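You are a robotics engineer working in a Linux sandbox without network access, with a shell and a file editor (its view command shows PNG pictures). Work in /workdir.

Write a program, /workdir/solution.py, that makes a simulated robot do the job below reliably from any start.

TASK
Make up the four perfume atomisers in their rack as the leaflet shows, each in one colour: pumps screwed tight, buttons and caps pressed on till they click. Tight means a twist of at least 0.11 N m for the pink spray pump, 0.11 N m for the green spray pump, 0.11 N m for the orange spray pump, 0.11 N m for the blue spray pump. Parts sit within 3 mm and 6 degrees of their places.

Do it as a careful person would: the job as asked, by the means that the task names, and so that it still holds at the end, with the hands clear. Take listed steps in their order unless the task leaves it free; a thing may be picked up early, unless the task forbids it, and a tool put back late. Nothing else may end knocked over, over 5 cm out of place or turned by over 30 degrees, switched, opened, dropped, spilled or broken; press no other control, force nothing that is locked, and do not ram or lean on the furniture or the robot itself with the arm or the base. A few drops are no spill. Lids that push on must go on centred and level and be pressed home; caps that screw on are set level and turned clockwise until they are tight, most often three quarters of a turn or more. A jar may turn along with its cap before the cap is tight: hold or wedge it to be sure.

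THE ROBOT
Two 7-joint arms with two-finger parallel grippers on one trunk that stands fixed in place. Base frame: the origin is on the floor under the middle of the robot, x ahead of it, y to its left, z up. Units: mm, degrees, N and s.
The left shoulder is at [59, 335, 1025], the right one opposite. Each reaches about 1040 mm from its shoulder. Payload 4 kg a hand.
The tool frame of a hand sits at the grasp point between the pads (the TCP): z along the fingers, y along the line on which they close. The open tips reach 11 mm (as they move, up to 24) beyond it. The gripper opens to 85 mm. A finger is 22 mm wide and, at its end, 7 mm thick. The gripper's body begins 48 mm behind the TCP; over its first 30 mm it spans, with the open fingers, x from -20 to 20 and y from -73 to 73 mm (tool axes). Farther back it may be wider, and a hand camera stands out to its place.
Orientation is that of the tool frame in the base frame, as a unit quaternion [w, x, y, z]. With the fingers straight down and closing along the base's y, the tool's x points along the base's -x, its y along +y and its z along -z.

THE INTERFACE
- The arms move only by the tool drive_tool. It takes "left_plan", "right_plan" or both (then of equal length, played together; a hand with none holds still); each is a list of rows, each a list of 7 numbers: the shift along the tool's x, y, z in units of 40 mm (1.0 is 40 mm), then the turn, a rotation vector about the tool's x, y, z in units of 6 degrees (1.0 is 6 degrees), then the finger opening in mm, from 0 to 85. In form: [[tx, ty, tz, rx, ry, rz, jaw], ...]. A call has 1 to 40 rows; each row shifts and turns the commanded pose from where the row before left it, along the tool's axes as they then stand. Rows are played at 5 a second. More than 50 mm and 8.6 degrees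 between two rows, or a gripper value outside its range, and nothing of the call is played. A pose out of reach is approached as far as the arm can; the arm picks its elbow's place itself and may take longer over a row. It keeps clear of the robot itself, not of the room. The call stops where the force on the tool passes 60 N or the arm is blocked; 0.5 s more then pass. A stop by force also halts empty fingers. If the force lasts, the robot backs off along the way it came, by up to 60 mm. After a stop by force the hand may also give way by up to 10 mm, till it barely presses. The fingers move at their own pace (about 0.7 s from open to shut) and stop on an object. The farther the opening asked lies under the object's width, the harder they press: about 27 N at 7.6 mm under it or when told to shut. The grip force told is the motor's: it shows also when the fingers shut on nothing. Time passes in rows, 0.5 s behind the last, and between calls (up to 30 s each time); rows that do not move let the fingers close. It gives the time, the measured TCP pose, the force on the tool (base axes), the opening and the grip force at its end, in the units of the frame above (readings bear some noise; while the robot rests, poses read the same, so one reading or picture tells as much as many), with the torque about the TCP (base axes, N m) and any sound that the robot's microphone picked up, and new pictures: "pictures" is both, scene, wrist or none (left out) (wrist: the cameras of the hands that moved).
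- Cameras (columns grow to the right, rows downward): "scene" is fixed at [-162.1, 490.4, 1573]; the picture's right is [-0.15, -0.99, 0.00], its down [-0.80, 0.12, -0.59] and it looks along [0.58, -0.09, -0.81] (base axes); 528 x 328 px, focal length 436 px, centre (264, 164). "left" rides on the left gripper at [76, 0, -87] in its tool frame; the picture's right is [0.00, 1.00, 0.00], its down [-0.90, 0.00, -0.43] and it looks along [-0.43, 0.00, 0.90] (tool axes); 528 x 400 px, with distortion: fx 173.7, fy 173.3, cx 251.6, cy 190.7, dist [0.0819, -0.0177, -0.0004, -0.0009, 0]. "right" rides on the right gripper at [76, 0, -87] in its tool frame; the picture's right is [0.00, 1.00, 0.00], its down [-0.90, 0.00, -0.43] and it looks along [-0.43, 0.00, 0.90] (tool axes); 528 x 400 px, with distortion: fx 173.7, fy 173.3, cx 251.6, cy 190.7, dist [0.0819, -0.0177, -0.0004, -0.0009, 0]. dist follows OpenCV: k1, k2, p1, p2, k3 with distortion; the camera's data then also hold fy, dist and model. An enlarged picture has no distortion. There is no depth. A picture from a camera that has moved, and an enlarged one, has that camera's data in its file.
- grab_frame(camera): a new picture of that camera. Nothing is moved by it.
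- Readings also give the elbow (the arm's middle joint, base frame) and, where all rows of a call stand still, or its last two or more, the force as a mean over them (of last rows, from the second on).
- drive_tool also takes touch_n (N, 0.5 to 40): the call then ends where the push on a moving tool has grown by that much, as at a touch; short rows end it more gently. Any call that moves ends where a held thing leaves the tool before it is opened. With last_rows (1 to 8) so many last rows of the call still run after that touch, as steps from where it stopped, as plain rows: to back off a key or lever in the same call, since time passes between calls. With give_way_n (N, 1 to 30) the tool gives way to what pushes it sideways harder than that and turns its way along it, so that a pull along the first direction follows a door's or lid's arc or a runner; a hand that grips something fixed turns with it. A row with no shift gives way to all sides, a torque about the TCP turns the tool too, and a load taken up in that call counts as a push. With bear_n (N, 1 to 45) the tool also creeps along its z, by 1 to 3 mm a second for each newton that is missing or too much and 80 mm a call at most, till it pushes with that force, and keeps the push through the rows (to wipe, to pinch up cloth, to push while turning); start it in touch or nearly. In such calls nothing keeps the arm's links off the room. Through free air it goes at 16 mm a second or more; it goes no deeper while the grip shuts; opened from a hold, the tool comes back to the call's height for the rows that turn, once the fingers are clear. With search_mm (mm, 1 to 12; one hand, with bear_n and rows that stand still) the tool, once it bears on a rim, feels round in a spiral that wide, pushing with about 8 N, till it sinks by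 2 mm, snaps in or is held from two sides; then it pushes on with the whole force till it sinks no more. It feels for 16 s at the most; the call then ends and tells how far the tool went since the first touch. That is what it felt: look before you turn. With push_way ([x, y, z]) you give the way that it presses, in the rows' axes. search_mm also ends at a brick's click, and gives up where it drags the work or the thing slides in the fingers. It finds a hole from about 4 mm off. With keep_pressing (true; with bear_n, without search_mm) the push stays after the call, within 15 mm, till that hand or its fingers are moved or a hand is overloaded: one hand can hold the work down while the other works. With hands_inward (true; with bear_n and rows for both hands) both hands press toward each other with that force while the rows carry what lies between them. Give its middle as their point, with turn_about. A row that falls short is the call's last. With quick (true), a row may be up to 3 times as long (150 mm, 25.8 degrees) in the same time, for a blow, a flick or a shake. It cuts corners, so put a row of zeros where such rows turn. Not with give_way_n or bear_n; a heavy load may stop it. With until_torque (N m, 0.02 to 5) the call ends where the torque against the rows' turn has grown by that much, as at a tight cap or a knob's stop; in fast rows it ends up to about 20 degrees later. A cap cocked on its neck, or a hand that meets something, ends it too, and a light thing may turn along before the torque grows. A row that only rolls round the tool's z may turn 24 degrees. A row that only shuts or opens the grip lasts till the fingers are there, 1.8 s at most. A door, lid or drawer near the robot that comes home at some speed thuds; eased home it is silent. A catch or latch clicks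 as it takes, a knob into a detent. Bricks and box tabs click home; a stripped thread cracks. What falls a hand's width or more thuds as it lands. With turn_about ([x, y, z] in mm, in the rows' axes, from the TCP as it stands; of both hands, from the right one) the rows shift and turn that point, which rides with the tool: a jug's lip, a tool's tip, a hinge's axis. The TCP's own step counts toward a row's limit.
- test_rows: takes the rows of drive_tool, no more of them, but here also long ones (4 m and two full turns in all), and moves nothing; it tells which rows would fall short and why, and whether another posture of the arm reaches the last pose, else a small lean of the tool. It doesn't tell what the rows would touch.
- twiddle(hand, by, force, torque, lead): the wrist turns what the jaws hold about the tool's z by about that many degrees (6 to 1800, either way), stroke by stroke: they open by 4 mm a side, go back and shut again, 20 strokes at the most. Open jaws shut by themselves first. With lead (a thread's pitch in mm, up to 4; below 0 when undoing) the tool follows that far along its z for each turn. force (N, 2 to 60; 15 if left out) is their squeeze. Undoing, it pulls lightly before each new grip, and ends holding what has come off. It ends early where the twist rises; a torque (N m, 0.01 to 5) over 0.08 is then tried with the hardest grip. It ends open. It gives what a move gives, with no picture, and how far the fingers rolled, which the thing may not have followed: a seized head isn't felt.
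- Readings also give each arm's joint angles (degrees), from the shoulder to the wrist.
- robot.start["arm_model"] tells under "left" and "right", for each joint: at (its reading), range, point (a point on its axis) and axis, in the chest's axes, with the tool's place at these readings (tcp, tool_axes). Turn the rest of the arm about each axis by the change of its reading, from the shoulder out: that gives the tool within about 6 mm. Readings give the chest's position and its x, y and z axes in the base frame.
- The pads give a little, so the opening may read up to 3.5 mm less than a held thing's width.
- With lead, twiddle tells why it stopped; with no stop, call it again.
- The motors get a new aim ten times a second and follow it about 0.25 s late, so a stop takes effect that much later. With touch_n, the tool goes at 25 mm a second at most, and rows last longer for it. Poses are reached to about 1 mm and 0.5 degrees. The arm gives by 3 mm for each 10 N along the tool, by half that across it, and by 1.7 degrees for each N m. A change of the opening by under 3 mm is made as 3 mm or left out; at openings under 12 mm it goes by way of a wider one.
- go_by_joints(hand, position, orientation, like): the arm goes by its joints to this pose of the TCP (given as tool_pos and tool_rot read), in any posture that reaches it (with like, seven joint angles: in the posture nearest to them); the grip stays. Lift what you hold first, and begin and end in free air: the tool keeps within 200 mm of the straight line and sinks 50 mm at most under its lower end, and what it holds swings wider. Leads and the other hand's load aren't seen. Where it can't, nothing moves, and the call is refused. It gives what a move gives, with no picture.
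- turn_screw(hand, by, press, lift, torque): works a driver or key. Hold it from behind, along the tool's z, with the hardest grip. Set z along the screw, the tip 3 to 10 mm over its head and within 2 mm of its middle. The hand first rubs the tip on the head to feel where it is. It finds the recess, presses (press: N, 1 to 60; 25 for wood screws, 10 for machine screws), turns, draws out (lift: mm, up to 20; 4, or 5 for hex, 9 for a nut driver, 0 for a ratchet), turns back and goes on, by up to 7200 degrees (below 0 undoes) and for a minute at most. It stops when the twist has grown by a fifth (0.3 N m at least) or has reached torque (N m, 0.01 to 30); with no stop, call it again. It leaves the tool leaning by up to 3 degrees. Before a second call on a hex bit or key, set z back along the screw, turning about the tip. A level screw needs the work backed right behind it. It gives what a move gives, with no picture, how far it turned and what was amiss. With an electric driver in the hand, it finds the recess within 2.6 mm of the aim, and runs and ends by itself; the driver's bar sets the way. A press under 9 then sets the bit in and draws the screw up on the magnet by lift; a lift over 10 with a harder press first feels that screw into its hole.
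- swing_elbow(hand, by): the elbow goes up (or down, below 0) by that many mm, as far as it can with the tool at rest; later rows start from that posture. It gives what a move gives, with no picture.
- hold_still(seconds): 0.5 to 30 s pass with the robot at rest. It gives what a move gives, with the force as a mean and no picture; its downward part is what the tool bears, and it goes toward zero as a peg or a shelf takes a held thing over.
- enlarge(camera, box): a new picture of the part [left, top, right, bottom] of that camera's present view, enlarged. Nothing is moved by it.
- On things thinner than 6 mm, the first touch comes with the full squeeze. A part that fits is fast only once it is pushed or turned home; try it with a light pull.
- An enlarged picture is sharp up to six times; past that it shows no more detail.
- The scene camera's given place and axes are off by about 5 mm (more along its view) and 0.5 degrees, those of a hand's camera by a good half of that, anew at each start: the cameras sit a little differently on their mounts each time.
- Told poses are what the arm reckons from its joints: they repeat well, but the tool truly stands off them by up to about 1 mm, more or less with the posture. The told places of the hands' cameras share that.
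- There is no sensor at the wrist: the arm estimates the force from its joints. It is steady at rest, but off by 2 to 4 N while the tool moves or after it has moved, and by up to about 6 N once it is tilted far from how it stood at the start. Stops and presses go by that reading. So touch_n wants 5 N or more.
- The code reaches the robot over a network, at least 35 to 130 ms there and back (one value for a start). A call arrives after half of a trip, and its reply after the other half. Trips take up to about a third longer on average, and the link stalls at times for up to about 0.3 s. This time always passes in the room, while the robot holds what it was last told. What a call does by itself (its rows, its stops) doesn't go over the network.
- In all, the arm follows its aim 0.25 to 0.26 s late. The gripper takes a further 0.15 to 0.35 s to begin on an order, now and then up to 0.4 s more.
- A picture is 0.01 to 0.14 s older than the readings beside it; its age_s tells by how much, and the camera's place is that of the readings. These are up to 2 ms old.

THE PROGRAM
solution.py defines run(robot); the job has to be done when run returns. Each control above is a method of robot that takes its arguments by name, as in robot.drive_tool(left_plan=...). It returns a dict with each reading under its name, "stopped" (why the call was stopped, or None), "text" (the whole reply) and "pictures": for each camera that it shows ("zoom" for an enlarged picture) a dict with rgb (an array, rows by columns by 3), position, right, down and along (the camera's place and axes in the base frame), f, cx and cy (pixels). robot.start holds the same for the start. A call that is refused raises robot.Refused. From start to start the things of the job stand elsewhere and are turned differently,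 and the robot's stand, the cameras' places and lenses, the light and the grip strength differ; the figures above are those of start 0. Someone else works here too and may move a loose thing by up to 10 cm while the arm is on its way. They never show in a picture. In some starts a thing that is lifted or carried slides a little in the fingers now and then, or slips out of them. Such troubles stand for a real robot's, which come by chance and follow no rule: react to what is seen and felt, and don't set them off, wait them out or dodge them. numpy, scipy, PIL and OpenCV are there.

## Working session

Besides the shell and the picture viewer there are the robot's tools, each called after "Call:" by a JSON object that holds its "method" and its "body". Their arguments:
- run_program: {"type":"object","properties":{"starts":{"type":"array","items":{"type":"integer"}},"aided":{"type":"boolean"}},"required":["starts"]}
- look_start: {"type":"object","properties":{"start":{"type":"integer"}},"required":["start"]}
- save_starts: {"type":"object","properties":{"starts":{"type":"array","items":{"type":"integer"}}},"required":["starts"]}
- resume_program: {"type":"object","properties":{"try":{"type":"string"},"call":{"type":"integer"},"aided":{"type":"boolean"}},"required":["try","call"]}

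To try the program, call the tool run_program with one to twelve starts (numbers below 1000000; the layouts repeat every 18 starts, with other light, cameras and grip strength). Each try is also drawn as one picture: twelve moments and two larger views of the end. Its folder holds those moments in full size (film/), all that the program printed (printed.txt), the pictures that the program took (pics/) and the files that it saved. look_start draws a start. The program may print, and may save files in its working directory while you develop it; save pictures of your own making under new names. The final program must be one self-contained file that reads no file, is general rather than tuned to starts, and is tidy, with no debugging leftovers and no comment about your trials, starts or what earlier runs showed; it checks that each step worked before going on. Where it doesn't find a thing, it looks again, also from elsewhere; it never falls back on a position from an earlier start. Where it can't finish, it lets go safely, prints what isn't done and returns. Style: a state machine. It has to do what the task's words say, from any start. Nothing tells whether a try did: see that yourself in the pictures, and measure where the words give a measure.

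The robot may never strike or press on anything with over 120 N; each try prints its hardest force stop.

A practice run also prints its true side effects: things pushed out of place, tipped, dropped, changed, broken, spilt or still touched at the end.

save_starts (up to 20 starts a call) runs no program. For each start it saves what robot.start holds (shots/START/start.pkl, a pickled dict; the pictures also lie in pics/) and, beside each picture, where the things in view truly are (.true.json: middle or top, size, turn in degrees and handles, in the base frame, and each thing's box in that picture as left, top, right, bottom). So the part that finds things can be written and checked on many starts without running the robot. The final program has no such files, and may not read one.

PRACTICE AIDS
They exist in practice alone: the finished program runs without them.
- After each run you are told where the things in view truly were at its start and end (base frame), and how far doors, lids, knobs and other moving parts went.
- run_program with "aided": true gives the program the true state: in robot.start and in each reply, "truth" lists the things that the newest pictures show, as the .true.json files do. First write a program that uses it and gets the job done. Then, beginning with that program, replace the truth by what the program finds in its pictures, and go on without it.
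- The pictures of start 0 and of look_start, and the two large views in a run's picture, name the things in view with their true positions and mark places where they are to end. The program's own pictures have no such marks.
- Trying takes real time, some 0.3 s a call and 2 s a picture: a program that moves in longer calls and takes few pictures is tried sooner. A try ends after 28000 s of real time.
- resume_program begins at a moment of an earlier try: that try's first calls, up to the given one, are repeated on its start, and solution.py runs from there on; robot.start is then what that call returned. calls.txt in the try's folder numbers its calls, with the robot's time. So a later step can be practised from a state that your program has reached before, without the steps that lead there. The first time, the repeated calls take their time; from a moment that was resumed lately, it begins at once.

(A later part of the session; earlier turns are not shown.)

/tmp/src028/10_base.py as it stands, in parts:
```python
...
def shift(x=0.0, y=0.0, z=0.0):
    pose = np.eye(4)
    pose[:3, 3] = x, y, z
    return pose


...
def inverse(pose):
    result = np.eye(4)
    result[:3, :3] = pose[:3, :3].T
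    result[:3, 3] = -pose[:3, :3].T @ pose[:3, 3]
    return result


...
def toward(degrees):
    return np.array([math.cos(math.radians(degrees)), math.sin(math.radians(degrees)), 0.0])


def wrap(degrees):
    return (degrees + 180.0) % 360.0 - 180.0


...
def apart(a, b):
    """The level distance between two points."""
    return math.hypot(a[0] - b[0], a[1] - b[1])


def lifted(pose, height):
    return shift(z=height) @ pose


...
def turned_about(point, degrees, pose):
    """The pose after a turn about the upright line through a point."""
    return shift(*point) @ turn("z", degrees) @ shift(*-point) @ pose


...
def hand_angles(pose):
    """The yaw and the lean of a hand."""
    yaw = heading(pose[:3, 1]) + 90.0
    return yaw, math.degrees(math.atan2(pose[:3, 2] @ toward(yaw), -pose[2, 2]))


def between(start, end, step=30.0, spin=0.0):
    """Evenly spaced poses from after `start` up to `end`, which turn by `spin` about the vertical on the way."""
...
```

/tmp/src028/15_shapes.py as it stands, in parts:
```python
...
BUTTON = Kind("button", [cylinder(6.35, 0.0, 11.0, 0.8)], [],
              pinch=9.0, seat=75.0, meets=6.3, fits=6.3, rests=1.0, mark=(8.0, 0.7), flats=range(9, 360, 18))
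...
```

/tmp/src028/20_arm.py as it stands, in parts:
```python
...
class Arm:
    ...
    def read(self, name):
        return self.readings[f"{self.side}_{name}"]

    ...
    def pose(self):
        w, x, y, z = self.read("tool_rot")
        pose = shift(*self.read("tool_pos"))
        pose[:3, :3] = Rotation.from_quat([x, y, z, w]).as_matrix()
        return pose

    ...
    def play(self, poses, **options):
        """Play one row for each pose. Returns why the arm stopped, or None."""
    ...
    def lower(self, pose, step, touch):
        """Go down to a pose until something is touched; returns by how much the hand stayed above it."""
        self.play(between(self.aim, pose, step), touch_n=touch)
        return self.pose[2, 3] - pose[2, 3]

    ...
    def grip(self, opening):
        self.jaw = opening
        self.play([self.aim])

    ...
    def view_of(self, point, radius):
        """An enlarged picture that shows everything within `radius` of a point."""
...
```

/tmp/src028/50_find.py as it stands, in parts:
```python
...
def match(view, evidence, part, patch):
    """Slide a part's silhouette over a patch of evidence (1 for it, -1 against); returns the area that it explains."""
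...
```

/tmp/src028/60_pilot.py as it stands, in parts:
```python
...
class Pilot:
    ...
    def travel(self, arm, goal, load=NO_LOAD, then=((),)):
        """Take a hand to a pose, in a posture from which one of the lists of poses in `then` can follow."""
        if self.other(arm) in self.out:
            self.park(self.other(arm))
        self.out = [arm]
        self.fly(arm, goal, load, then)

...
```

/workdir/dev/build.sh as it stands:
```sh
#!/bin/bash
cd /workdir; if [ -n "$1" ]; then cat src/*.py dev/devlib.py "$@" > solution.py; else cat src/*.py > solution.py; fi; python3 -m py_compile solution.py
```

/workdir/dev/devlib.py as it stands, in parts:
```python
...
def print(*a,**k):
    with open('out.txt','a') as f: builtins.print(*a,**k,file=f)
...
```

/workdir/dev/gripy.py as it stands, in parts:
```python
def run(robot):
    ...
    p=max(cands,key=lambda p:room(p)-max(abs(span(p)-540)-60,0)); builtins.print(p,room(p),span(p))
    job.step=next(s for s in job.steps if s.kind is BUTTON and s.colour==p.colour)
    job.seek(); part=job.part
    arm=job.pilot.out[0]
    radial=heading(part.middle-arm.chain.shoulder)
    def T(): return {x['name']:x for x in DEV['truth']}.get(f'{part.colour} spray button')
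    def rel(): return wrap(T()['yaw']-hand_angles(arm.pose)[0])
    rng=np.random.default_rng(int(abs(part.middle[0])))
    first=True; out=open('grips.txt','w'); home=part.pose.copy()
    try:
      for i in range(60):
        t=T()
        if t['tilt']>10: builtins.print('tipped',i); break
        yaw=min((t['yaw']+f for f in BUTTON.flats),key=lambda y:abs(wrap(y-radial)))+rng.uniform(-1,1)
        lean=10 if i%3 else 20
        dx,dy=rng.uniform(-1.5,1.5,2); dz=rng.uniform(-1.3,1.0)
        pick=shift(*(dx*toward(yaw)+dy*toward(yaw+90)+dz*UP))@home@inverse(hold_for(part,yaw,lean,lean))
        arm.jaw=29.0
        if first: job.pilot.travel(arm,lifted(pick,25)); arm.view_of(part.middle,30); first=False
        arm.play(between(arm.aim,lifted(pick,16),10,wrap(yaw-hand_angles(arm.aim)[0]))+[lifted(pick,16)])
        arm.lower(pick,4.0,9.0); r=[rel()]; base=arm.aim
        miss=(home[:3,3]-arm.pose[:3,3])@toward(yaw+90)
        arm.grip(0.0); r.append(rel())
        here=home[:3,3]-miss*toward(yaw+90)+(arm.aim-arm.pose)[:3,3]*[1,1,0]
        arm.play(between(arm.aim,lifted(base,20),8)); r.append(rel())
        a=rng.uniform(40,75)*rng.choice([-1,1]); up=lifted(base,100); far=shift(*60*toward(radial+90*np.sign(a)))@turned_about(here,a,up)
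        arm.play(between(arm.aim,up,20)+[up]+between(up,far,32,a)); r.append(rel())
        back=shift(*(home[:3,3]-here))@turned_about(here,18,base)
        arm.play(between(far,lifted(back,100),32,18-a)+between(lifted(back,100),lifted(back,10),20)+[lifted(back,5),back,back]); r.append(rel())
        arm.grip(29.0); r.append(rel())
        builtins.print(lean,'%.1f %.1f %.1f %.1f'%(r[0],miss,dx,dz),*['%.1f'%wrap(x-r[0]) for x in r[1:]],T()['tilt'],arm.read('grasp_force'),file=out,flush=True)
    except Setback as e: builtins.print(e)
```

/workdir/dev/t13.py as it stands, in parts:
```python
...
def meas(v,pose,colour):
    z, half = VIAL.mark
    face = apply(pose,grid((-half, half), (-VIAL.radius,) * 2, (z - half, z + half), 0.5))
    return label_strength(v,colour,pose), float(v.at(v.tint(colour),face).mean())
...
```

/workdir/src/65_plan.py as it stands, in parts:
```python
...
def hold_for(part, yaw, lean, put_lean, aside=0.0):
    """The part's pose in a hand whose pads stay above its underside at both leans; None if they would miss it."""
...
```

```bash
cd /workdir; cp -r /tmp/src028/* src/; python3 - <<'E'
import re,glob,numpy as np
w=lambda a:(a+180)%360-180
rows=[];meas=[];snap=0;n=0;srch=0;forces=[]
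for d in sorted(glob.glob('runs/018_*')+glob.glob('runs/02[01]_*')):
    L=open(d+'/out.txt').read().splitlines(); st=None; r={}
    for l in L:
        m=re.match(r'   board .*\] (\S+) ',l)
        if m: board=float(m[1])
        m=re.match(r'== (\w+) (\w+) (\w+) t=',l)
        if m: st=m.groups()
        if not st or st[2]!='button': continue
        if l.startswith('   ->') and st[0]=='face':
            m=re.search(r'st(\S+) yaw(\S+) .*faced=(\w+) TRUE \(.*\], (\S+), (\S+)\)',l)
            r={'est':float(m[2]),'true':float(m[4])} if m and m[1]=='0' else {}
        if '[plan<' in l and r:
            m=re.search(r'pick\[\s*(\S+)\s+(\S+?)\s*\] put\[\s*(\S+)\s+(\S+?)\s*\]',l); r['pick']=[float(x) for x in m.groups()]
        if '[seen_in_hand' in l and 'pick' in r: r['ch']=re.search(r'change (\[.*?\])',l)[1]; r['mid']=np.array(re.search(r'mid\[(.*?)\]',l)[1].split(),float)
        if '[check_hold' in l and 'pick' in r:
            m=re.search(r'TRUE \(\[(.*)\], (\S+), (\S+)\)',l); r['held']=float(m[2]); r['tilt']=m[3]; r['dz']=eval(m[1])[2]-r['mid'][2]
        if st[0]=='insert' and 'touch_n' in l: n+=1; snap+='snap' in l
        if st[0]=='insert' and 'search_mm' in l: srch+=1
        if st[0]=='press' and 'snap' in l: forces.append(re.search(r"'bear_n': (\S+),",l)[1])
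        if '[find_mark<fault_seen' in l and 'held' in r: r['m']=l.split()[1]
        if l.startswith('   ->') and st[0]=='check' and 'held' in r:
            end=float(re.search(r'TRUE \(.*\], (\S+), (\S+)\)',l)[1]); b=round(board/45)*45
            rows.append((w(r['held']-r['pick'][2]-r['true']+r['pick'][0]),r['ch'],r['tilt'],round(r['dz'],1),d[5:],st[1]))
            if r.get('m','None')!='None': meas.append((w(end-b),float(r['m'])+board-b))
            r={}
for r in sorted(rows,key=lambda r:-abs(r[0]))[:9]: print(r)
dz=np.array([r[3] for r in rows]); print('dz',dz.mean(),dz.std(),dz.min(),dz.max())
M=np.array(meas); e=M[:,1]-M[:,0]; print(len(M),'err',e.mean(),e.std(),np.sort(e)[[0,1,-2,-1]],'true sd',M[:,0].std(),np.polyfit(M[:,0],M[:,1],1))
from collections import Counter
print(n,'snap in feed',snap,'search',srch,Counter(forces))
E
```

```text
(-8.0, '[-0.34  0.61 -0.06]', '0', np.float64(1.2), '018_start27', 'pink')
(5.0, '[ 0.59 -0.09  0.11]', '0', np.float64(1.0), '021_start45', 'pink')
(-4.0, '[0.34 0.21 0.06]', '0', np.float64(0.3), '018_start18', 'blue')
(-4.0, '[0.42 0.09 0.07]', '1', np.float64(-0.1), '021_start28', 'orange')
(3.0, '[-0.48 -0.08 -0.18]', '1', np.float64(0.8), '018_start20', 'pink')
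(-1.0, '[0.93 0.58 0.17]', '0', np.float64(0.8), '018_start18', 'orange')
(-1.0, '[-0.59 -0.26 -0.21]', '0', np.float64(1.7), '018_start19', 'green')
(1.0, '[ 1.33 -0.29  0.5 ]', '1', np.float64(0.6), '018_start19', 'orange')
(1.0, '[0.37 0.29 1.28]', '0', np.float64(1.9), '018_start20', 'green')
dz 0.8703296703296703 0.9670954025798593 -1.2 5.4
89 err -0.1711313459272832 0.5217588599769685 [-1.40984625 -1.35808842  1.13642756  1.63638971] true sd 1.4140350113260642 [ 0.92788653 -0.17275187]
94 snap in feed 8 search 24 Counter({'14.0': 58})
```

```bash
cd /workdir; python3 - <<'E'
s=open('dev/gripy.py').read()
a=s.index("    first=True")
s=s[:a]+'''    first=True; out=open('grips.txt','w')
    try:
      for i in range(16):
        t=T()
        if t['tilt']>10: builtins.print('tipped',i); break
        if apart(t['centre'],part.middle)>1.5: part.pose=shift(*(np.array(t['centre'])-part.middle)*[1,1,0])@part.pose; first=True
        home=part.pose.copy()
        yaw=min((t['yaw']+f for f in BUTTON.flats),key=lambda y:abs(wrap(y-radial)))+rng.uniform(-1,1)
        lean=10 if i%3 else 20
        pick=home@inverse(hold_for(part,yaw,lean,lean))
        arm.jaw=29.0
        if first: job.pilot.travel(arm,lifted(pick,25)); arm.view_of(part.middle,30); first=False
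        arm.play(between(arm.aim,lifted(pick,16),10,wrap(yaw-hand_angles(arm.aim)[0]))+[lifted(pick,16)])
        arm.lower(pick,4.0,9.0); base=arm.aim
        jaw=0.0 if i%2 else 9.0
        arm.grip(jaw); force=arm.read('grasp_force')
        here=home[:3,3]
        up=lifted(base,100); arm.play(between(arm.aim,lifted(base,20),8)+between(lifted(base,20),up,20)); r=[rel()]; r0=r[0]
        for k in range(8):
            slow=(k//2)%2
            if k%2==0:
                a=rng.uniform(40,75)*rng.choice([-1,1]); far=shift(*60*toward(radial+90*np.sign(a)))@turned_about(here,a,up)
                arm.play(between(up,far,3.0 if slow else 32,a))
            else: arm.play(between(far,up,3.0 if slow else 32,-a))
            r.append(rel())
        builtins.print(jaw,force,lean,'%.0f'%r0,*['%.1f'%wrap(y-x) for x,y in zip(r,r[1:])],arm.gap,file=out,flush=True)
        back=turned_about(here,18,base)
        arm.play(between(up,lifted(back,100),32,18)+between(lifted(back,100),lifted(back,10),20)+[lifted(back,5),back,back])
        arm.grip(29.0); arm.play(between(back,lifted(back,25),12))
    except Setback as e: builtins.print(e)
'''
open('dev/gripz.py','w').write(s)
E
bash dev/build.sh dev/gripz.py
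```

```text
(no output)
```

Call:
{"method": "run_program", "body": {"starts": [45,123,27,113,114,120,121,116], "aided": true}}

```text
start 45: the program ran to its end; ended at 654 s after 264 calls; force stops 0; side effects: none; picture: runs/030_start45/film.png
truly, at the start (base frame, mm): pink perfume vial middle [408.0, 429.0, 788.0], turned -27.0 degrees; green perfume vial middle [359.0, 539.0, 788.0], turned -155.0 degrees; orange perfume vial middle [353.0, 719.0, 788.0], turned 26.0 degrees; blue perfume vial middle [297.0, 632.0, 788.0], turned -152.0 degrees; pink spray pump middle [699.0, 299.0, 798.0], turned -45.0 degrees; pink spray button middle [395.0, 570.0, 763.0], turned -132.0 degrees; pink atomiser cap middle [752.0, 366.0, 771.0], turned -2.0 degrees; green spray pump middle [777.0, 221.0, 798.0], turned -45.0 degrees; green spray button middle [414.0, 478.0, 763.0], turned -145.0 degrees; green atomiser cap middle [821.0, 252.0, 771.0], turned -163.0 degrees; orange spray pump middle [661.0, 338.0, 798.0], turned -45.0 degrees; orange spray button middle [327.0, 782.0, 746.0], turned 48.0 degrees; orange atomiser cap middle [767.0, 298.0, 771.0], turned -155.0 degrees; blue spray pump middle [738.0, 260.0, 798.0], turned -45.0 degrees; blue spray button middle [397.0, 651.0, 763.0], turned -51.0 degrees; blue atomiser cap middle [485.0, 331.0, 771.0], turned 103.0 degrees
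truly, at the end (base frame, mm): pink perfume vial middle [408.0, 429.0, 788.0], turned -27.0 degrees; green perfume vial middle [359.0, 539.0, 788.0], turned -155.0 degrees; orange perfume vial middle [353.0, 719.0, 788.0], turned 26.0 degrees; blue perfume vial middle [297.0, 632.0, 788.0], turned -152.0 degrees; pink spray pump middle [699.0, 299.0, 798.0], turned -45.0 degrees; pink spray button middle [395.0, 570.0, 763.0], turned -132.0 degrees; pink atomiser cap middle [752.0, 366.0, 771.0], turned -2.0 degrees; green spray pump middle [777.0, 221.0, 798.0], turned -45.0 degrees; green spray button middle [414.0, 478.0, 763.0], turned -145.0 degrees; green atomiser cap middle [821.0, 252.0, 771.0], turned -163.0 degrees; orange spray pump middle [661.0, 338.0, 798.0], turned -45.0 degrees; orange spray button middle [327.0, 782.0, 746.0], turned 48.0 degrees; orange atomiser cap middle [767.0, 298.0, 771.0], turned -155.0 degrees; blue spray pump middle [738.0, 260.0, 798.0], turned -45.0 degrees; blue spray button middle [396.0, 652.0, 763.0], turned -132.0 degrees; blue atomiser cap middle [485.0, 331.0, 771.0], turned 103.0 degrees
blue button 68.74293434402749 463.8312360953754

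start 123: the program ran to its end; ended at 689 s after 273 calls; force stops 0; side effects: none; picture: runs/030_start123/film.png
truly, at the start (base frame, mm): pink perfume vial middle [614.0, -1.0, 788.0], turned -109.0 degrees; green perfume vial middle [588.0, 291.0, 788.0], turned -139.0 degrees; orange perfume vial middle [643.0, -84.0, 788.0], turned -97.0 degrees; blue perfume vial middle [755.0, 245.0, 788.0], turned 121.0 degrees; pink spray pump middle [706.0, -233.0, 798.0], turned -90.0 degrees; pink spray button middle [668.0, 240.0, 763.0], turned -90.0 degrees; pink atomiser cap middle [784.0, -328.0, 771.0], turned 112.0 degrees; green spray pump middle [706.0, -343.0, 798.0], turned -90.0 degrees; green spray button middle [569.0, 223.0, 763.0], turned 80.0 degrees; green atomiser cap middle [569.0, -80.0, 771.0], turned 160.0 degrees; orange spray pump middle [706.0, -178.0, 798.0], turned -90.0 degrees; orange spray button middle [606.0, 353.0, 763.0], turned -24.0 degrees; orange atomiser cap middle [610.0, -413.0, 753.0], turned 139.0 degrees; blue spray pump middle [706.0, -288.0, 798.0], turned -90.0 degrees; blue spray button middle [607.0, 227.0, 763.0], turned 17.0 degrees; blue atomiser cap middle [630.0, -245.0, 771.0], turned 122.0 degrees
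truly, at the end (base frame, mm): pink perfume vial middle [614.0, -1.0, 788.0], turned -109.0 degrees; green perfume vial middle [588.0, 291.0, 788.0], turned -139.0 degrees; orange perfume vial middle [643.0, -84.0, 788.0], turned -97.0 degrees; blue perfume vial middle [755.0, 245.0, 788.0], turned 121.0 degrees; pink spray pump middle [706.0, -233.0, 798.0], turned -90.0 degrees; pink spray button middle [667.0, 240.0, 763.0], turned -156.0 degrees; pink atomiser cap middle [784.0, -328.0, 771.0], turned 112.0 degrees; green spray pump middle [706.0, -343.0, 798.0], turned -90.0 degrees; green spray button middle [569.0, 223.0, 763.0], turned 80.0 degrees; green atomiser cap middle [569.0, -80.0, 771.0], turned 160.0 degrees; orange spray pump middle [706.0, -178.0, 798.0], turned -90.0 degrees; orange spray button middle [606.0, 353.0, 763.0], turned -24.0 degrees; orange atomiser cap middle [610.0, -413.0, 753.0], turned 139.0 degrees; blue spray pump middle [706.0, -288.0, 798.0], turned -90.0 degrees; blue spray button middle [607.0, 227.0, 763.0], turned 17.0 degrees; blue atomiser cap middle [630.0, -245.0, 771.0], turned 123.0 degrees
pink button 57.14723843822898 614.1357931101398

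start 27: the program ran to its end; ended at 652 s after 264 calls; force stops 0; side effects: none; picture: runs/030_start27/film.png
truly, at the start (base frame, mm): pink perfume vial middle [408.0, 429.0, 788.0], turned -27.0 degrees; green perfume vial middle [359.0, 540.0, 788.0], turned -155.0 degrees; orange perfume vial middle [353.0, 719.0, 788.0], turned 26.0 degrees; blue perfume vial middle [297.0, 632.0, 788.0], turned -152.0 degrees; pink spray pump middle [699.0, 299.0, 798.0], turned -45.0 degrees; pink spray button middle [395.0, 570.0, 763.0], turned -132.0 degrees; pink atomiser cap middle [752.0, 366.0, 771.0], turned -2.0 degrees; green spray pump middle [777.0, 221.0, 798.0], turned -45.0 degrees; green spray button middle [414.0, 478.0, 763.0], turned -145.0 degrees; green atomiser cap middle [821.0, 252.0, 771.0], turned -163.0 degrees; orange spray pump middle [660.0, 338.0, 798.0], turned -45.0 degrees; orange spray button middle [327.0, 782.0, 746.0], turned 48.0 degrees; orange atomiser cap middle [767.0, 298.0, 771.0], turned -155.0 degrees; blue spray pump middle [738.0, 260.0, 798.0], turned -45.0 degrees; blue spray button middle [397.0, 651.0, 763.0], turned -51.0 degrees; blue atomiser cap middle [485.0, 331.0, 771.0], turned 103.0 degrees
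truly, at the end (base frame, mm): pink perfume vial middle [408.0, 429.0, 788.0], turned -27.0 degrees; green perfume vial middle [359.0, 540.0, 788.0], turned -155.0 degrees; orange perfume vial middle [353.0, 719.0, 788.0], turned 26.0 degrees; blue perfume vial middle [297.0, 632.0, 788.0], turned -152.0 degrees; pink spray pump middle [699.0, 299.0, 798.0], turned -45.0 degrees; pink spray button middle [395.0, 570.0, 763.0], turned -132.0 degrees; pink atomiser cap middle [752.0, 366.0, 771.0], turned -2.0 degrees; green spray pump middle [777.0, 221.0, 798.0], turned -45.0 degrees; green spray button middle [414.0, 478.0, 763.0], turned -145.0 degrees; green atomiser cap middle [821.0, 252.0, 771.0], turned -163.0 degrees; orange spray pump middle [660.0, 338.0, 798.0], turned -45.0 degrees; orange spray button middle [327.0, 782.0, 746.0], turned 48.0 degrees; orange atomiser cap middle [767.0, 298.0, 771.0], turned -155.0 degrees; blue spray pump middle [738.0, 260.0, 798.0], turned -45.0 degrees; blue spray button middle [398.0, 651.0, 763.0], turned -124.0 degrees; blue atomiser cap middle [485.0, 331.0, 771.0], turned 103.0 degrees
blue button 66.61025883361535 463.68591788560406

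start 113: the program ran to its end; ended at 670 s after 272 calls; force stops 0; side effects: none; picture: runs/030_start113/film.png
truly, at the start (base frame, mm): pink perfume vial middle [774.0, 197.0, 788.0], turned 34.0 degrees; green perfume vial middle [575.0, 80.0, 788.0], turned -119.0 degrees; orange perfume vial middle [731.0, 333.0, 788.0], turned 163.0 degrees; blue perfume vial middle [556.0, 193.0, 788.0], turned -61.0 degrees; pink spray pump middle [706.0, -233.0, 798.0], turned -90.0 degrees; pink spray button middle [603.0, 258.0, 763.0], turned 138.0 degrees; pink atomiser cap middle [799.0, -122.0, 771.0], turned 108.0 degrees; green spray pump middle [706.0, -343.0, 798.0], turned -90.0 degrees; green spray button middle [784.0, 310.0, 763.0], turned 119.0 degrees; green atomiser cap middle [626.0, -141.0, 771.0], turned 29.0 degrees; orange spray pump middle [706.0, -178.0, 798.0], turned -90.0 degrees; orange spray button middle [642.0, 191.0, 763.0], turned 109.0 degrees; orange atomiser cap middle [571.0, -65.0, 771.0], turned -12.0 degrees; blue spray pump middle [706.0, -288.0, 798.0], turned -90.0 degrees; blue spray button middle [716.0, 256.0, 763.0], turned 134.0 degrees; blue atomiser cap middle [631.0, -346.0, 771.0], turned -56.0 degrees
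truly, at the end (base frame, mm): pink perfume vial middle [774.0, 197.0, 788.0], turned 34.0 degrees; green perfume vial middle [577.0, 66.0, 788.0], turned -117.0 degrees; orange perfume vial middle [731.0, 333.0, 788.0], turned 163.0 degrees; blue perfume vial middle [553.0, 197.0, 788.0], turned -63.0 degrees; pink spray pump middle [706.0, -233.0, 798.0], turned -90.0 degrees; pink spray button middle [603.0, 258.0, 763.0], turned 138.0 degrees; pink atomiser cap middle [799.0, -122.0, 771.0], turned 108.0 degrees; green spray pump middle [706.0, -343.0, 798.0], turned -90.0 degrees; green spray button middle [784.0, 310.0, 763.0], turned 119.0 degrees; green atomiser cap middle [626.0, -141.0, 771.0], turned 29.0 degrees; orange spray pump middle [706.0, -178.0, 798.0], turned -90.0 degrees; orange spray button middle [581.0, 135.0, 763.0], turned 20.0 degrees; orange atomiser cap middle [571.0, -65.0, 771.0], turned -12.0 degrees; blue spray pump middle [706.0, -288.0, 798.0], turned -90.0 degrees; blue spray button middle [716.0, 256.0, 763.0], turned 134.0 degrees; blue atomiser cap middle [631.0, -346.0, 771.0], turned -56.0 degrees
orange button 68.1678359653172 597.3836717670011

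start 114: the program ran to its end; ended at 658 s after 264 calls; force stops 0; side effects: none; picture: runs/030_start114/film.png
truly, at the start (base frame, mm): pink perfume vial middle [511.0, -273.0, 788.0], turned -67.0 degrees; green perfume vial middle [637.0, -324.0, 788.0], turned -179.0 degrees; orange perfume vial middle [574.0, -565.0, 788.0], turned -53.0 degrees; blue perfume vial middle [653.0, -158.0, 788.0], turned 98.0 degrees; pink spray pump middle [370.0, -628.0, 798.0], turned -135.0 degrees; pink spray button middle [374.0, -416.0, 763.0], turned -100.0 degrees; pink atomiser cap middle [418.0, -473.0, 771.0], turned -32.0 degrees; green spray pump middle [292.0, -706.0, 798.0], turned -135.0 degrees; green spray button middle [786.0, -286.0, 763.0], turned 2.0 degrees; green atomiser cap middle [190.0, -618.0, 771.0], turned 65.0 degrees; orange spray pump middle [409.0, -590.0, 798.0], turned -135.0 degrees; orange atomiser cap middle [318.0, -752.0, 771.0], turned 28.0 degrees; blue spray pump middle [331.0, -667.0, 798.0], turned -135.0 degrees; blue spray button middle [607.0, -270.0, 763.0], turned 98.0 degrees; blue atomiser cap middle [475.0, -645.0, 771.0], turned -169.0 degrees; atomiser rack middle [542.0, -471.0, 772.0], turned -135.0 degrees
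truly, at the end (base frame, mm): pink perfume vial middle [511.0, -273.0, 788.0], turned -67.0 degrees; green perfume vial middle [637.0, -324.0, 788.0], turned -179.0 degrees; orange perfume vial middle [574.0, -565.0, 788.0], turned -53.0 degrees; blue perfume vial middle [653.0, -158.0, 788.0], turned 98.0 degrees; pink spray pump middle [370.0, -628.0, 798.0], turned -135.0 degrees; pink spray button middle [374.0, -416.0, 763.0], turned -100.0 degrees; pink atomiser cap middle [418.0, -473.0, 771.0], turned -32.0 degrees; green spray button middle [786.0, -286.0, 763.0], turned 2.0 degrees; orange spray pump middle [409.0, -590.0, 798.0], turned -135.0 degrees; orange spray button middle [815.0, -309.0, 763.0], turned 120.0 degrees; blue spray pump middle [331.0, -667.0, 798.0], turned -135.0 degrees; blue spray button middle [606.0, -267.0, 763.0], turned 34.0 degrees; blue atomiser cap middle [475.0, -645.0, 771.0], turned -169.0 degrees; atomiser rack middle [542.0, -471.0, 772.0], turned -135.0 degrees; atomiser work board middle [521.0, -450.0, 771.0], turned -135.0 degrees
blue button 44.56729243981724 550.4105173374553

start 120: the program ran to its end; ended at 85 s after 41 calls; force stops 0; side effects: none; picture: runs/030_start120/film.png
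truly, at the start (base frame, mm): pink perfume vial middle [556.0, 328.0, 754.0], turned -68.0 degrees; green perfume vial middle [736.0, 237.0, 788.0], turned 130.0 degrees; orange perfume vial middle [561.0, 38.0, 788.0], turned -159.0 degrees; blue perfume vial middle [587.0, -27.0, 788.0], turned 6.0 degrees; pink spray pump middle [706.0, -333.0, 798.0], turned -90.0 degrees; pink spray button middle [552.0, 126.0, 763.0], turned -54.0 degrees; pink atomiser cap middle [646.0, -65.0, 771.0], turned -34.0 degrees; green spray pump middle [706.0, -443.0, 798.0], turned -90.0 degrees; green spray button middle [543.0, -175.0, 763.0], turned -132.0 degrees; green atomiser cap middle [634.0, -177.0, 771.0], turned -122.0 degrees; orange spray pump middle [706.0, -278.0, 798.0], turned -90.0 degrees; orange spray button middle [558.0, 183.0, 763.0], turned -84.0 degrees; orange atomiser cap middle [799.0, -369.0, 771.0], turned -127.0 degrees; blue spray pump middle [706.0, -388.0, 798.0], turned -90.0 degrees; blue spray button middle [705.0, 88.0, 763.0], turned -76.0 degrees; blue atomiser cap middle [562.0, -102.0, 771.0], turned 69.0 degrees
truly, at the end (base frame, mm): pink perfume vial middle [556.0, 328.0, 754.0], turned -68.0 degrees; green perfume vial middle [736.0, 237.0, 788.0], turned 130.0 degrees; orange perfume vial middle [561.0, 38.0, 788.0], turned -159.0 degrees; blue perfume vial middle [587.0, -27.0, 788.0], turned 6.0 degrees; pink spray pump middle [706.0, -333.0, 798.0], turned -90.0 degrees; pink spray button middle [552.0, 126.0, 763.0], turned -54.0 degrees; pink atomiser cap middle [646.0, -65.0, 771.0], turned -34.0 degrees; green spray pump middle [706.0, -443.0, 798.0], turned -90.0 degrees; green spray button middle [564.0, -244.0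, 763.0], turned 157.0 degrees; green atomiser cap middle [634.0, -177.0, 771.0], turned -122.0 degrees; orange spray pump middle [706.0, -278.0, 798.0], turned -90.0 degrees; orange spray button middle [558.0, 183.0, 763.0], turned -84.0 degrees; orange atomiser cap middle [799.0, -369.0, 771.0], turned -127.0 degrees; blue spray pump middle [706.0, -388.0, 798.0], turned -90.0 degrees; blue spray button middle [705.0, 88.0, 763.0], turned -76.0 degrees; blue atomiser cap middle [562.0, -102.0, 771.0], turned 69.0 degrees
green button 64.0787188758832 508.2595706168691
drive_tool was refused: row 1 steps farther than a row can; nothing moved

start 121: the program ran to its end; ended at 685 s after 269 calls; force stops 0; side effects: none; picture: runs/030_start121/film.png
truly, at the start (base frame, mm): pink perfume vial middle [660.0, 345.0, 788.0], turned 86.0 degrees; green perfume vial middle [591.0, 395.0, 788.0], turned 130.0 degrees; orange perfume vial middle [645.0, 95.0, 788.0], turned 140.0 degrees; blue perfume vial middle [581.0, 141.0, 788.0], turned 98.0 degrees; pink spray pump middle [706.0, -133.0, 798.0], turned -90.0 degrees; pink spray button middle [654.0, -12.0, 763.0], turned 55.0 degrees; pink atomiser cap middle [754.0, -279.0, 753.0], turned 142.0 degrees; green spray pump middle [706.0, -243.0, 798.0], turned -90.0 degrees; green spray button middle [791.0, 346.0, 763.0], turned 10.0 degrees; green atomiser cap middle [588.0, 203.0, 771.0], turned -153.0 degrees; orange spray pump middle [706.0, -78.0, 798.0], turned -90.0 degrees; orange spray button middle [756.0, 378.0, 763.0], turned 13.0 degrees; orange atomiser cap middle [568.0, 2.0, 771.0], turned -133.0 degrees; blue spray pump middle [706.0, -188.0, 798.0], turned -90.0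 degrees; blue spray button middle [631.0, 477.0, 745.0], turned 16.0 degrees; blue atomiser cap middle [570.0, -234.0, 771.0], turned 135.0 degrees
truly, at the end (base frame, mm): pink perfume vial middle [660.0, 345.0, 788.0], turned 86.0 degrees; green perfume vial middle [591.0, 395.0, 788.0], turned 130.0 degrees; orange perfume vial middle [645.0, 95.0, 788.0], turned 140.0 degrees; blue perfume vial middle [581.0, 141.0, 788.0], turned 98.0 degrees; pink spray pump middle [706.0, -133.0, 798.0], turned -90.0 degrees; pink spray button middle [654.0, -13.0, 763.0], turned -15.0 degrees; pink atomiser cap middle [754.0, -279.0, 753.0], turned 142.0 degrees; green spray pump middle [706.0, -243.0, 798.0], turned -90.0 degrees; green spray button middle [791.0, 346.0, 763.0], turned 10.0 degrees; green atomiser cap middle [588.0, 203.0, 771.0], turned -153.0 degrees; orange spray pump middle [706.0, -78.0, 798.0], turned -90.0 degrees; orange spray button middle [756.0, 378.0, 763.0], turned 12.0 degrees; orange atomiser cap middle [568.0, 2.0, 771.0], turned -133.0 degrees; blue spray pump middle [706.0, -188.0, 798.0], turned -90.0 degrees; blue spray button middle [631.0, 477.0, 745.0], turned 16.0 degrees; blue atomiser cap middle [570.0, -234.0, 771.0], turned 135.0 degrees
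pink button 25.137023774273175 672.1148673017216

start 116: the program ran to its end; ended at 679 s after 272 calls; force stops 0; side effects: none; picture: runs/030_start116/film.png
truly, at the start (base frame, mm): pink perfume vial middle [685.0, 265.0, 788.0], turned -145.0 degrees; green perfume vial middle [589.0, 245.0, 788.0], turned 62.0 degrees; orange perfume vial middle [795.0, 94.0, 788.0], turned 71.0 degrees; blue perfume vial middle [749.0, 277.0, 788.0], turned 8.0 degrees; pink spray pump middle [706.0, -283.0, 798.0], turned -90.0 degrees; pink spray button middle [675.0, 172.0, 763.0], turned 37.0 degrees; pink atomiser cap middle [562.0, -178.0, 771.0], turned 120.0 degrees; green spray pump middle [706.0, -393.0, 798.0], turned -90.0 degrees; green spray button middle [542.0, -100.0, 763.0], turned -6.0 degrees; green atomiser cap middle [759.0, -471.0, 753.0], turned -144.0 degrees; orange spray pump middle [706.0, -228.0, 798.0], turned -90.0 degrees; orange spray button middle [686.0, 359.0, 746.0], turned 98.0 degrees; orange atomiser cap middle [644.0, -175.0, 771.0], turned -83.0 degrees; blue spray pump middle [706.0, -338.0, 798.0], turned -90.0 degrees; blue spray button middle [804.0, 314.0, 763.0], turned 173.0 degrees; blue atomiser cap middle [638.0, -90.0, 771.0], turned 2.0 degrees
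truly, at the end (base frame, mm): pink perfume vial middle [685.0, 265.0, 788.0], turned -145.0 degrees; green perfume vial middle [589.0, 245.0, 788.0], turned 62.0 degrees; orange perfume vial middle [795.0, 94.0, 788.0], turned 71.0 degrees; blue perfume vial middle [749.0, 277.0, 788.0], turned 8.0 degrees; pink spray pump middle [706.0, -283.0, 798.0], turned -90.0 degrees; pink spray button middle [675.0, 172.0, 763.0], turned 37.0 degrees; pink atomiser cap middle [562.0, -178.0, 771.0], turned 120.0 degrees; green spray pump middle [706.0, -393.0, 798.0], turned -90.0 degrees; green spray button middle [539.0, -101.0, 763.0], turned -78.0 degrees; green atomiser cap middle [759.0, -471.0, 753.0], turned -144.0 degrees; orange spray pump middle [706.0, -228.0, 798.0], turned -90.0 degrees; orange spray button middle [686.0, 359.0, 746.0], turned 98.0 degrees; orange atomiser cap middle [644.0, -175.0, 771.0], turned -83.0 degrees; blue spray pump middle [706.0, -338.0, 798.0], turned -90.0 degrees; blue spray button middle [804.0, 314.0, 763.0], turned 172.0 degrees; blue atomiser cap middle [638.0, -90.0, 771.0], turned 2.0 degrees
green button 68.42732849078745 534.8054634435983
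```

```bash
cd /workdir; python3 - <<'E'
import glob,numpy as np,collections
C=collections.Counter();N=collections.Counter()
for d in sorted(glob.glob('runs/030_*')):
    try: A=np.loadtxt(d+'/grips.txt',ndmin=2)
    except Exception: continue
    ev=[]
    for i,r in enumerate(A):
        if r[-1]<10: ev.append((i,'lost')); continue
        for k,x in enumerate(r[4:12]):
            key=(r[0],(k//2)%2); N[key]+=1
            if abs(x)>1.9: C[key]+=1; ev.append((i,k,int(r[0]),int(r[3]),float(x)))
    print(d[9:],len(A),'force',A[:2,1] if len(A) else '',ev)
print({(int(k[0]),k[1]):(C[k],N[k]) for k in N})
E
```

```text
start113 16 force [19.  30.4] [(1, 'lost')]
start114 16 force [16.6 30.9] [(2, 6, 9, 134, 5.0), (8, 2, 9, -116, 2.7), (10, 4, 9, -81, 2.9)]
start116 16 force [19.9 42. ] []
start120 0 force  []
start121 16 force [15.4 41.4] [(1, 0, 0, 46, -2.0), (4, 6, 9, 99, 4.2), (8, 4, 9, 172, 3.2), (10, 3, 9, -153, 4.6)]
start123 16 force [15.6 28.1] [(0, 2, 9, -80, 3.0), (3, 4, 0, -27, -5.0), (4, 1, 9, -8, 3.6), (5, 1, 0, 9, -3.4), (6, 2, 9, 27, 3.7), (11, 6, 0, 117, -2.4), (14, 3, 9, 170, 4.0)]
start27 16 force [18.  33.7] [(1, 5, 0, -80, 3.3), (4, 0, 9, -27, -2.8), (9, 7, 0, 63, 4.2), (11, 3, 0, 116, -2.5), (12, 4, 9, 118, -2.2), (13, 6, 0, 136, 2.5)]
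start45 16 force [19.8 41.7] [(6, 0, 9, 9, -4.5), (8, 7, 9, 44, -3.7), (9, 1, 0, 64, 3.7)]
{(9, 0): (6, 224), (9, 1): (8, 224), (0, 0): (5, 220), (0, 1): (4, 220)}<stdin>:4: UserWarning: loadtxt: input contained no data: "runs/030_start120/grips.txt"
```

```bash
cd /workdir; python3 - <<'E'
import re,glob,numpy as np
out=[];plain=[]
for d in sorted(glob.glob('runs/018_*')+glob.glob('runs/02[01]_*')):
    L=open(d+'/out.txt').read().splitlines(); st=None; z=[]
    for l in L:
        m=re.match(r'== (\w+) (\w+) (\w+) t=',l)
        if m: st=m.groups()
        if not st or st[2]!='button' or st[0] not in('insert','press'): continue
        m=re.match(r'  #\d+ drive . n\d+ t=\S+ p \[(.*?)\] e \[(.*?)\] F \[(.*?)\]',l)
        if not m: continue
        p,e,F=(np.array(x.split(),float) for x in m.groups())
        if 'touch_n' in l: t=(p,F,'stopped' in l,'snap' in l,prevF)
        elif 'search_mm' in l: out.append((round(t[0][2]-p[2],1),(p-t[0])[:2].round(1).tolist(),'snap' in l,F[2],l[l.index('} [')+3:][:150] if len(out)<3 else '')); t=None
        elif 'bear_n' in l and t: plain.append((round(t[0][2]-p[2],1),t[2],t[3],round(t[1][2]-t[4][2],1))); t=None
        prevF=F
for o in out: print(*o)
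print(' '.join(f"{a}{'T'*b}{'S'*c}" for a,b,c,_ in sorted(plain)))
E
```

```text
4.6 [-0.2, -0.1] True 1.8 'the left tool went since the first touch: [-0.3, -0.2, -0.7]', 'heard: snap', 'stopped in row 7 (left hand): it sank and bears again, or is held from
5.2 [-0.7, 0.0] True -0.6 'the right tool went since the first touch: [-0.7, -0.3, -5.1]', 'heard: snap', 'stopped in row 8 (right hand): it sank and bears again, or is held fr
5.7 [-0.5, -0.4] True -0.2 'the right tool went since the first touch: [-0.7, -0.4, -1.0]', 'heard: snap', 'stopped in row 7 (right hand): it sank and bears again, or is held fr
5.1 [0.2, 0.2] True -0.3 
5.4 [-0.7, -0.7] True 0.0 
5.7 [-1.4, 0.5] True -0.9 
5.7 [-1.5, -0.2] True 0.3 
5.4 [-0.5, 0.5] True 0.7 
6.0 [0.3, 0.4] True 1.6 
0.9 [-0.1, 0.4] True 1.7 
5.5 [-0.7, 0.0] True 1.5 
5.5 [-0.7, 0.2] True 3.2 
5.3 [-0.2, 0.4] True 1.1 
5.2 [-1.0, -0.9] True -1.0 
4.8 [-0.5, -0.5] True 1.8 
5.5 [-0.7, 0.4] True 0.2 
5.5 [-0.3, 0.6] True 0.0 
5.5 [-1.5, -0.7] True 2.5 
5.0 [-0.5, 0.5] True -0.5 
5.6 [-0.9, -0.6] True 1.2 
4.7 [0.0, 0.0] True -0.6 
5.5 [0.0, 0.6] True 1.2 
4.8 [0.1, -1.1] True 6.4 
5.0 [-1.2, -0.2] True 0.7 
0.0S 0.0S 0.1 0.1 0.1S 0.2S 0.3S 0.3TS 0.3TS 0.4S 0.9 0.9 1.0 1.0 1.0 1.0 1.0 1.0 1.1 1.1 1.1 1.1 1.1 1.1 1.2 1.2 1.2 1.2 1.2 1.2 1.2 1.2 1.2 1.2 1.2 1.2 1.2 1.2 1.2 1.3 1.3 1.3 1.3 1.3 1.3 1.3 1.3 1.3 1.3 1.3 1.3 1.4 1.4 1.4 1.4 1.4 1.4 1.4 1.4 1.4 1.4 1.4 1.4 1.5 1.5 1.5 1.5 1.6 1.7T 2.0 3.9
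```

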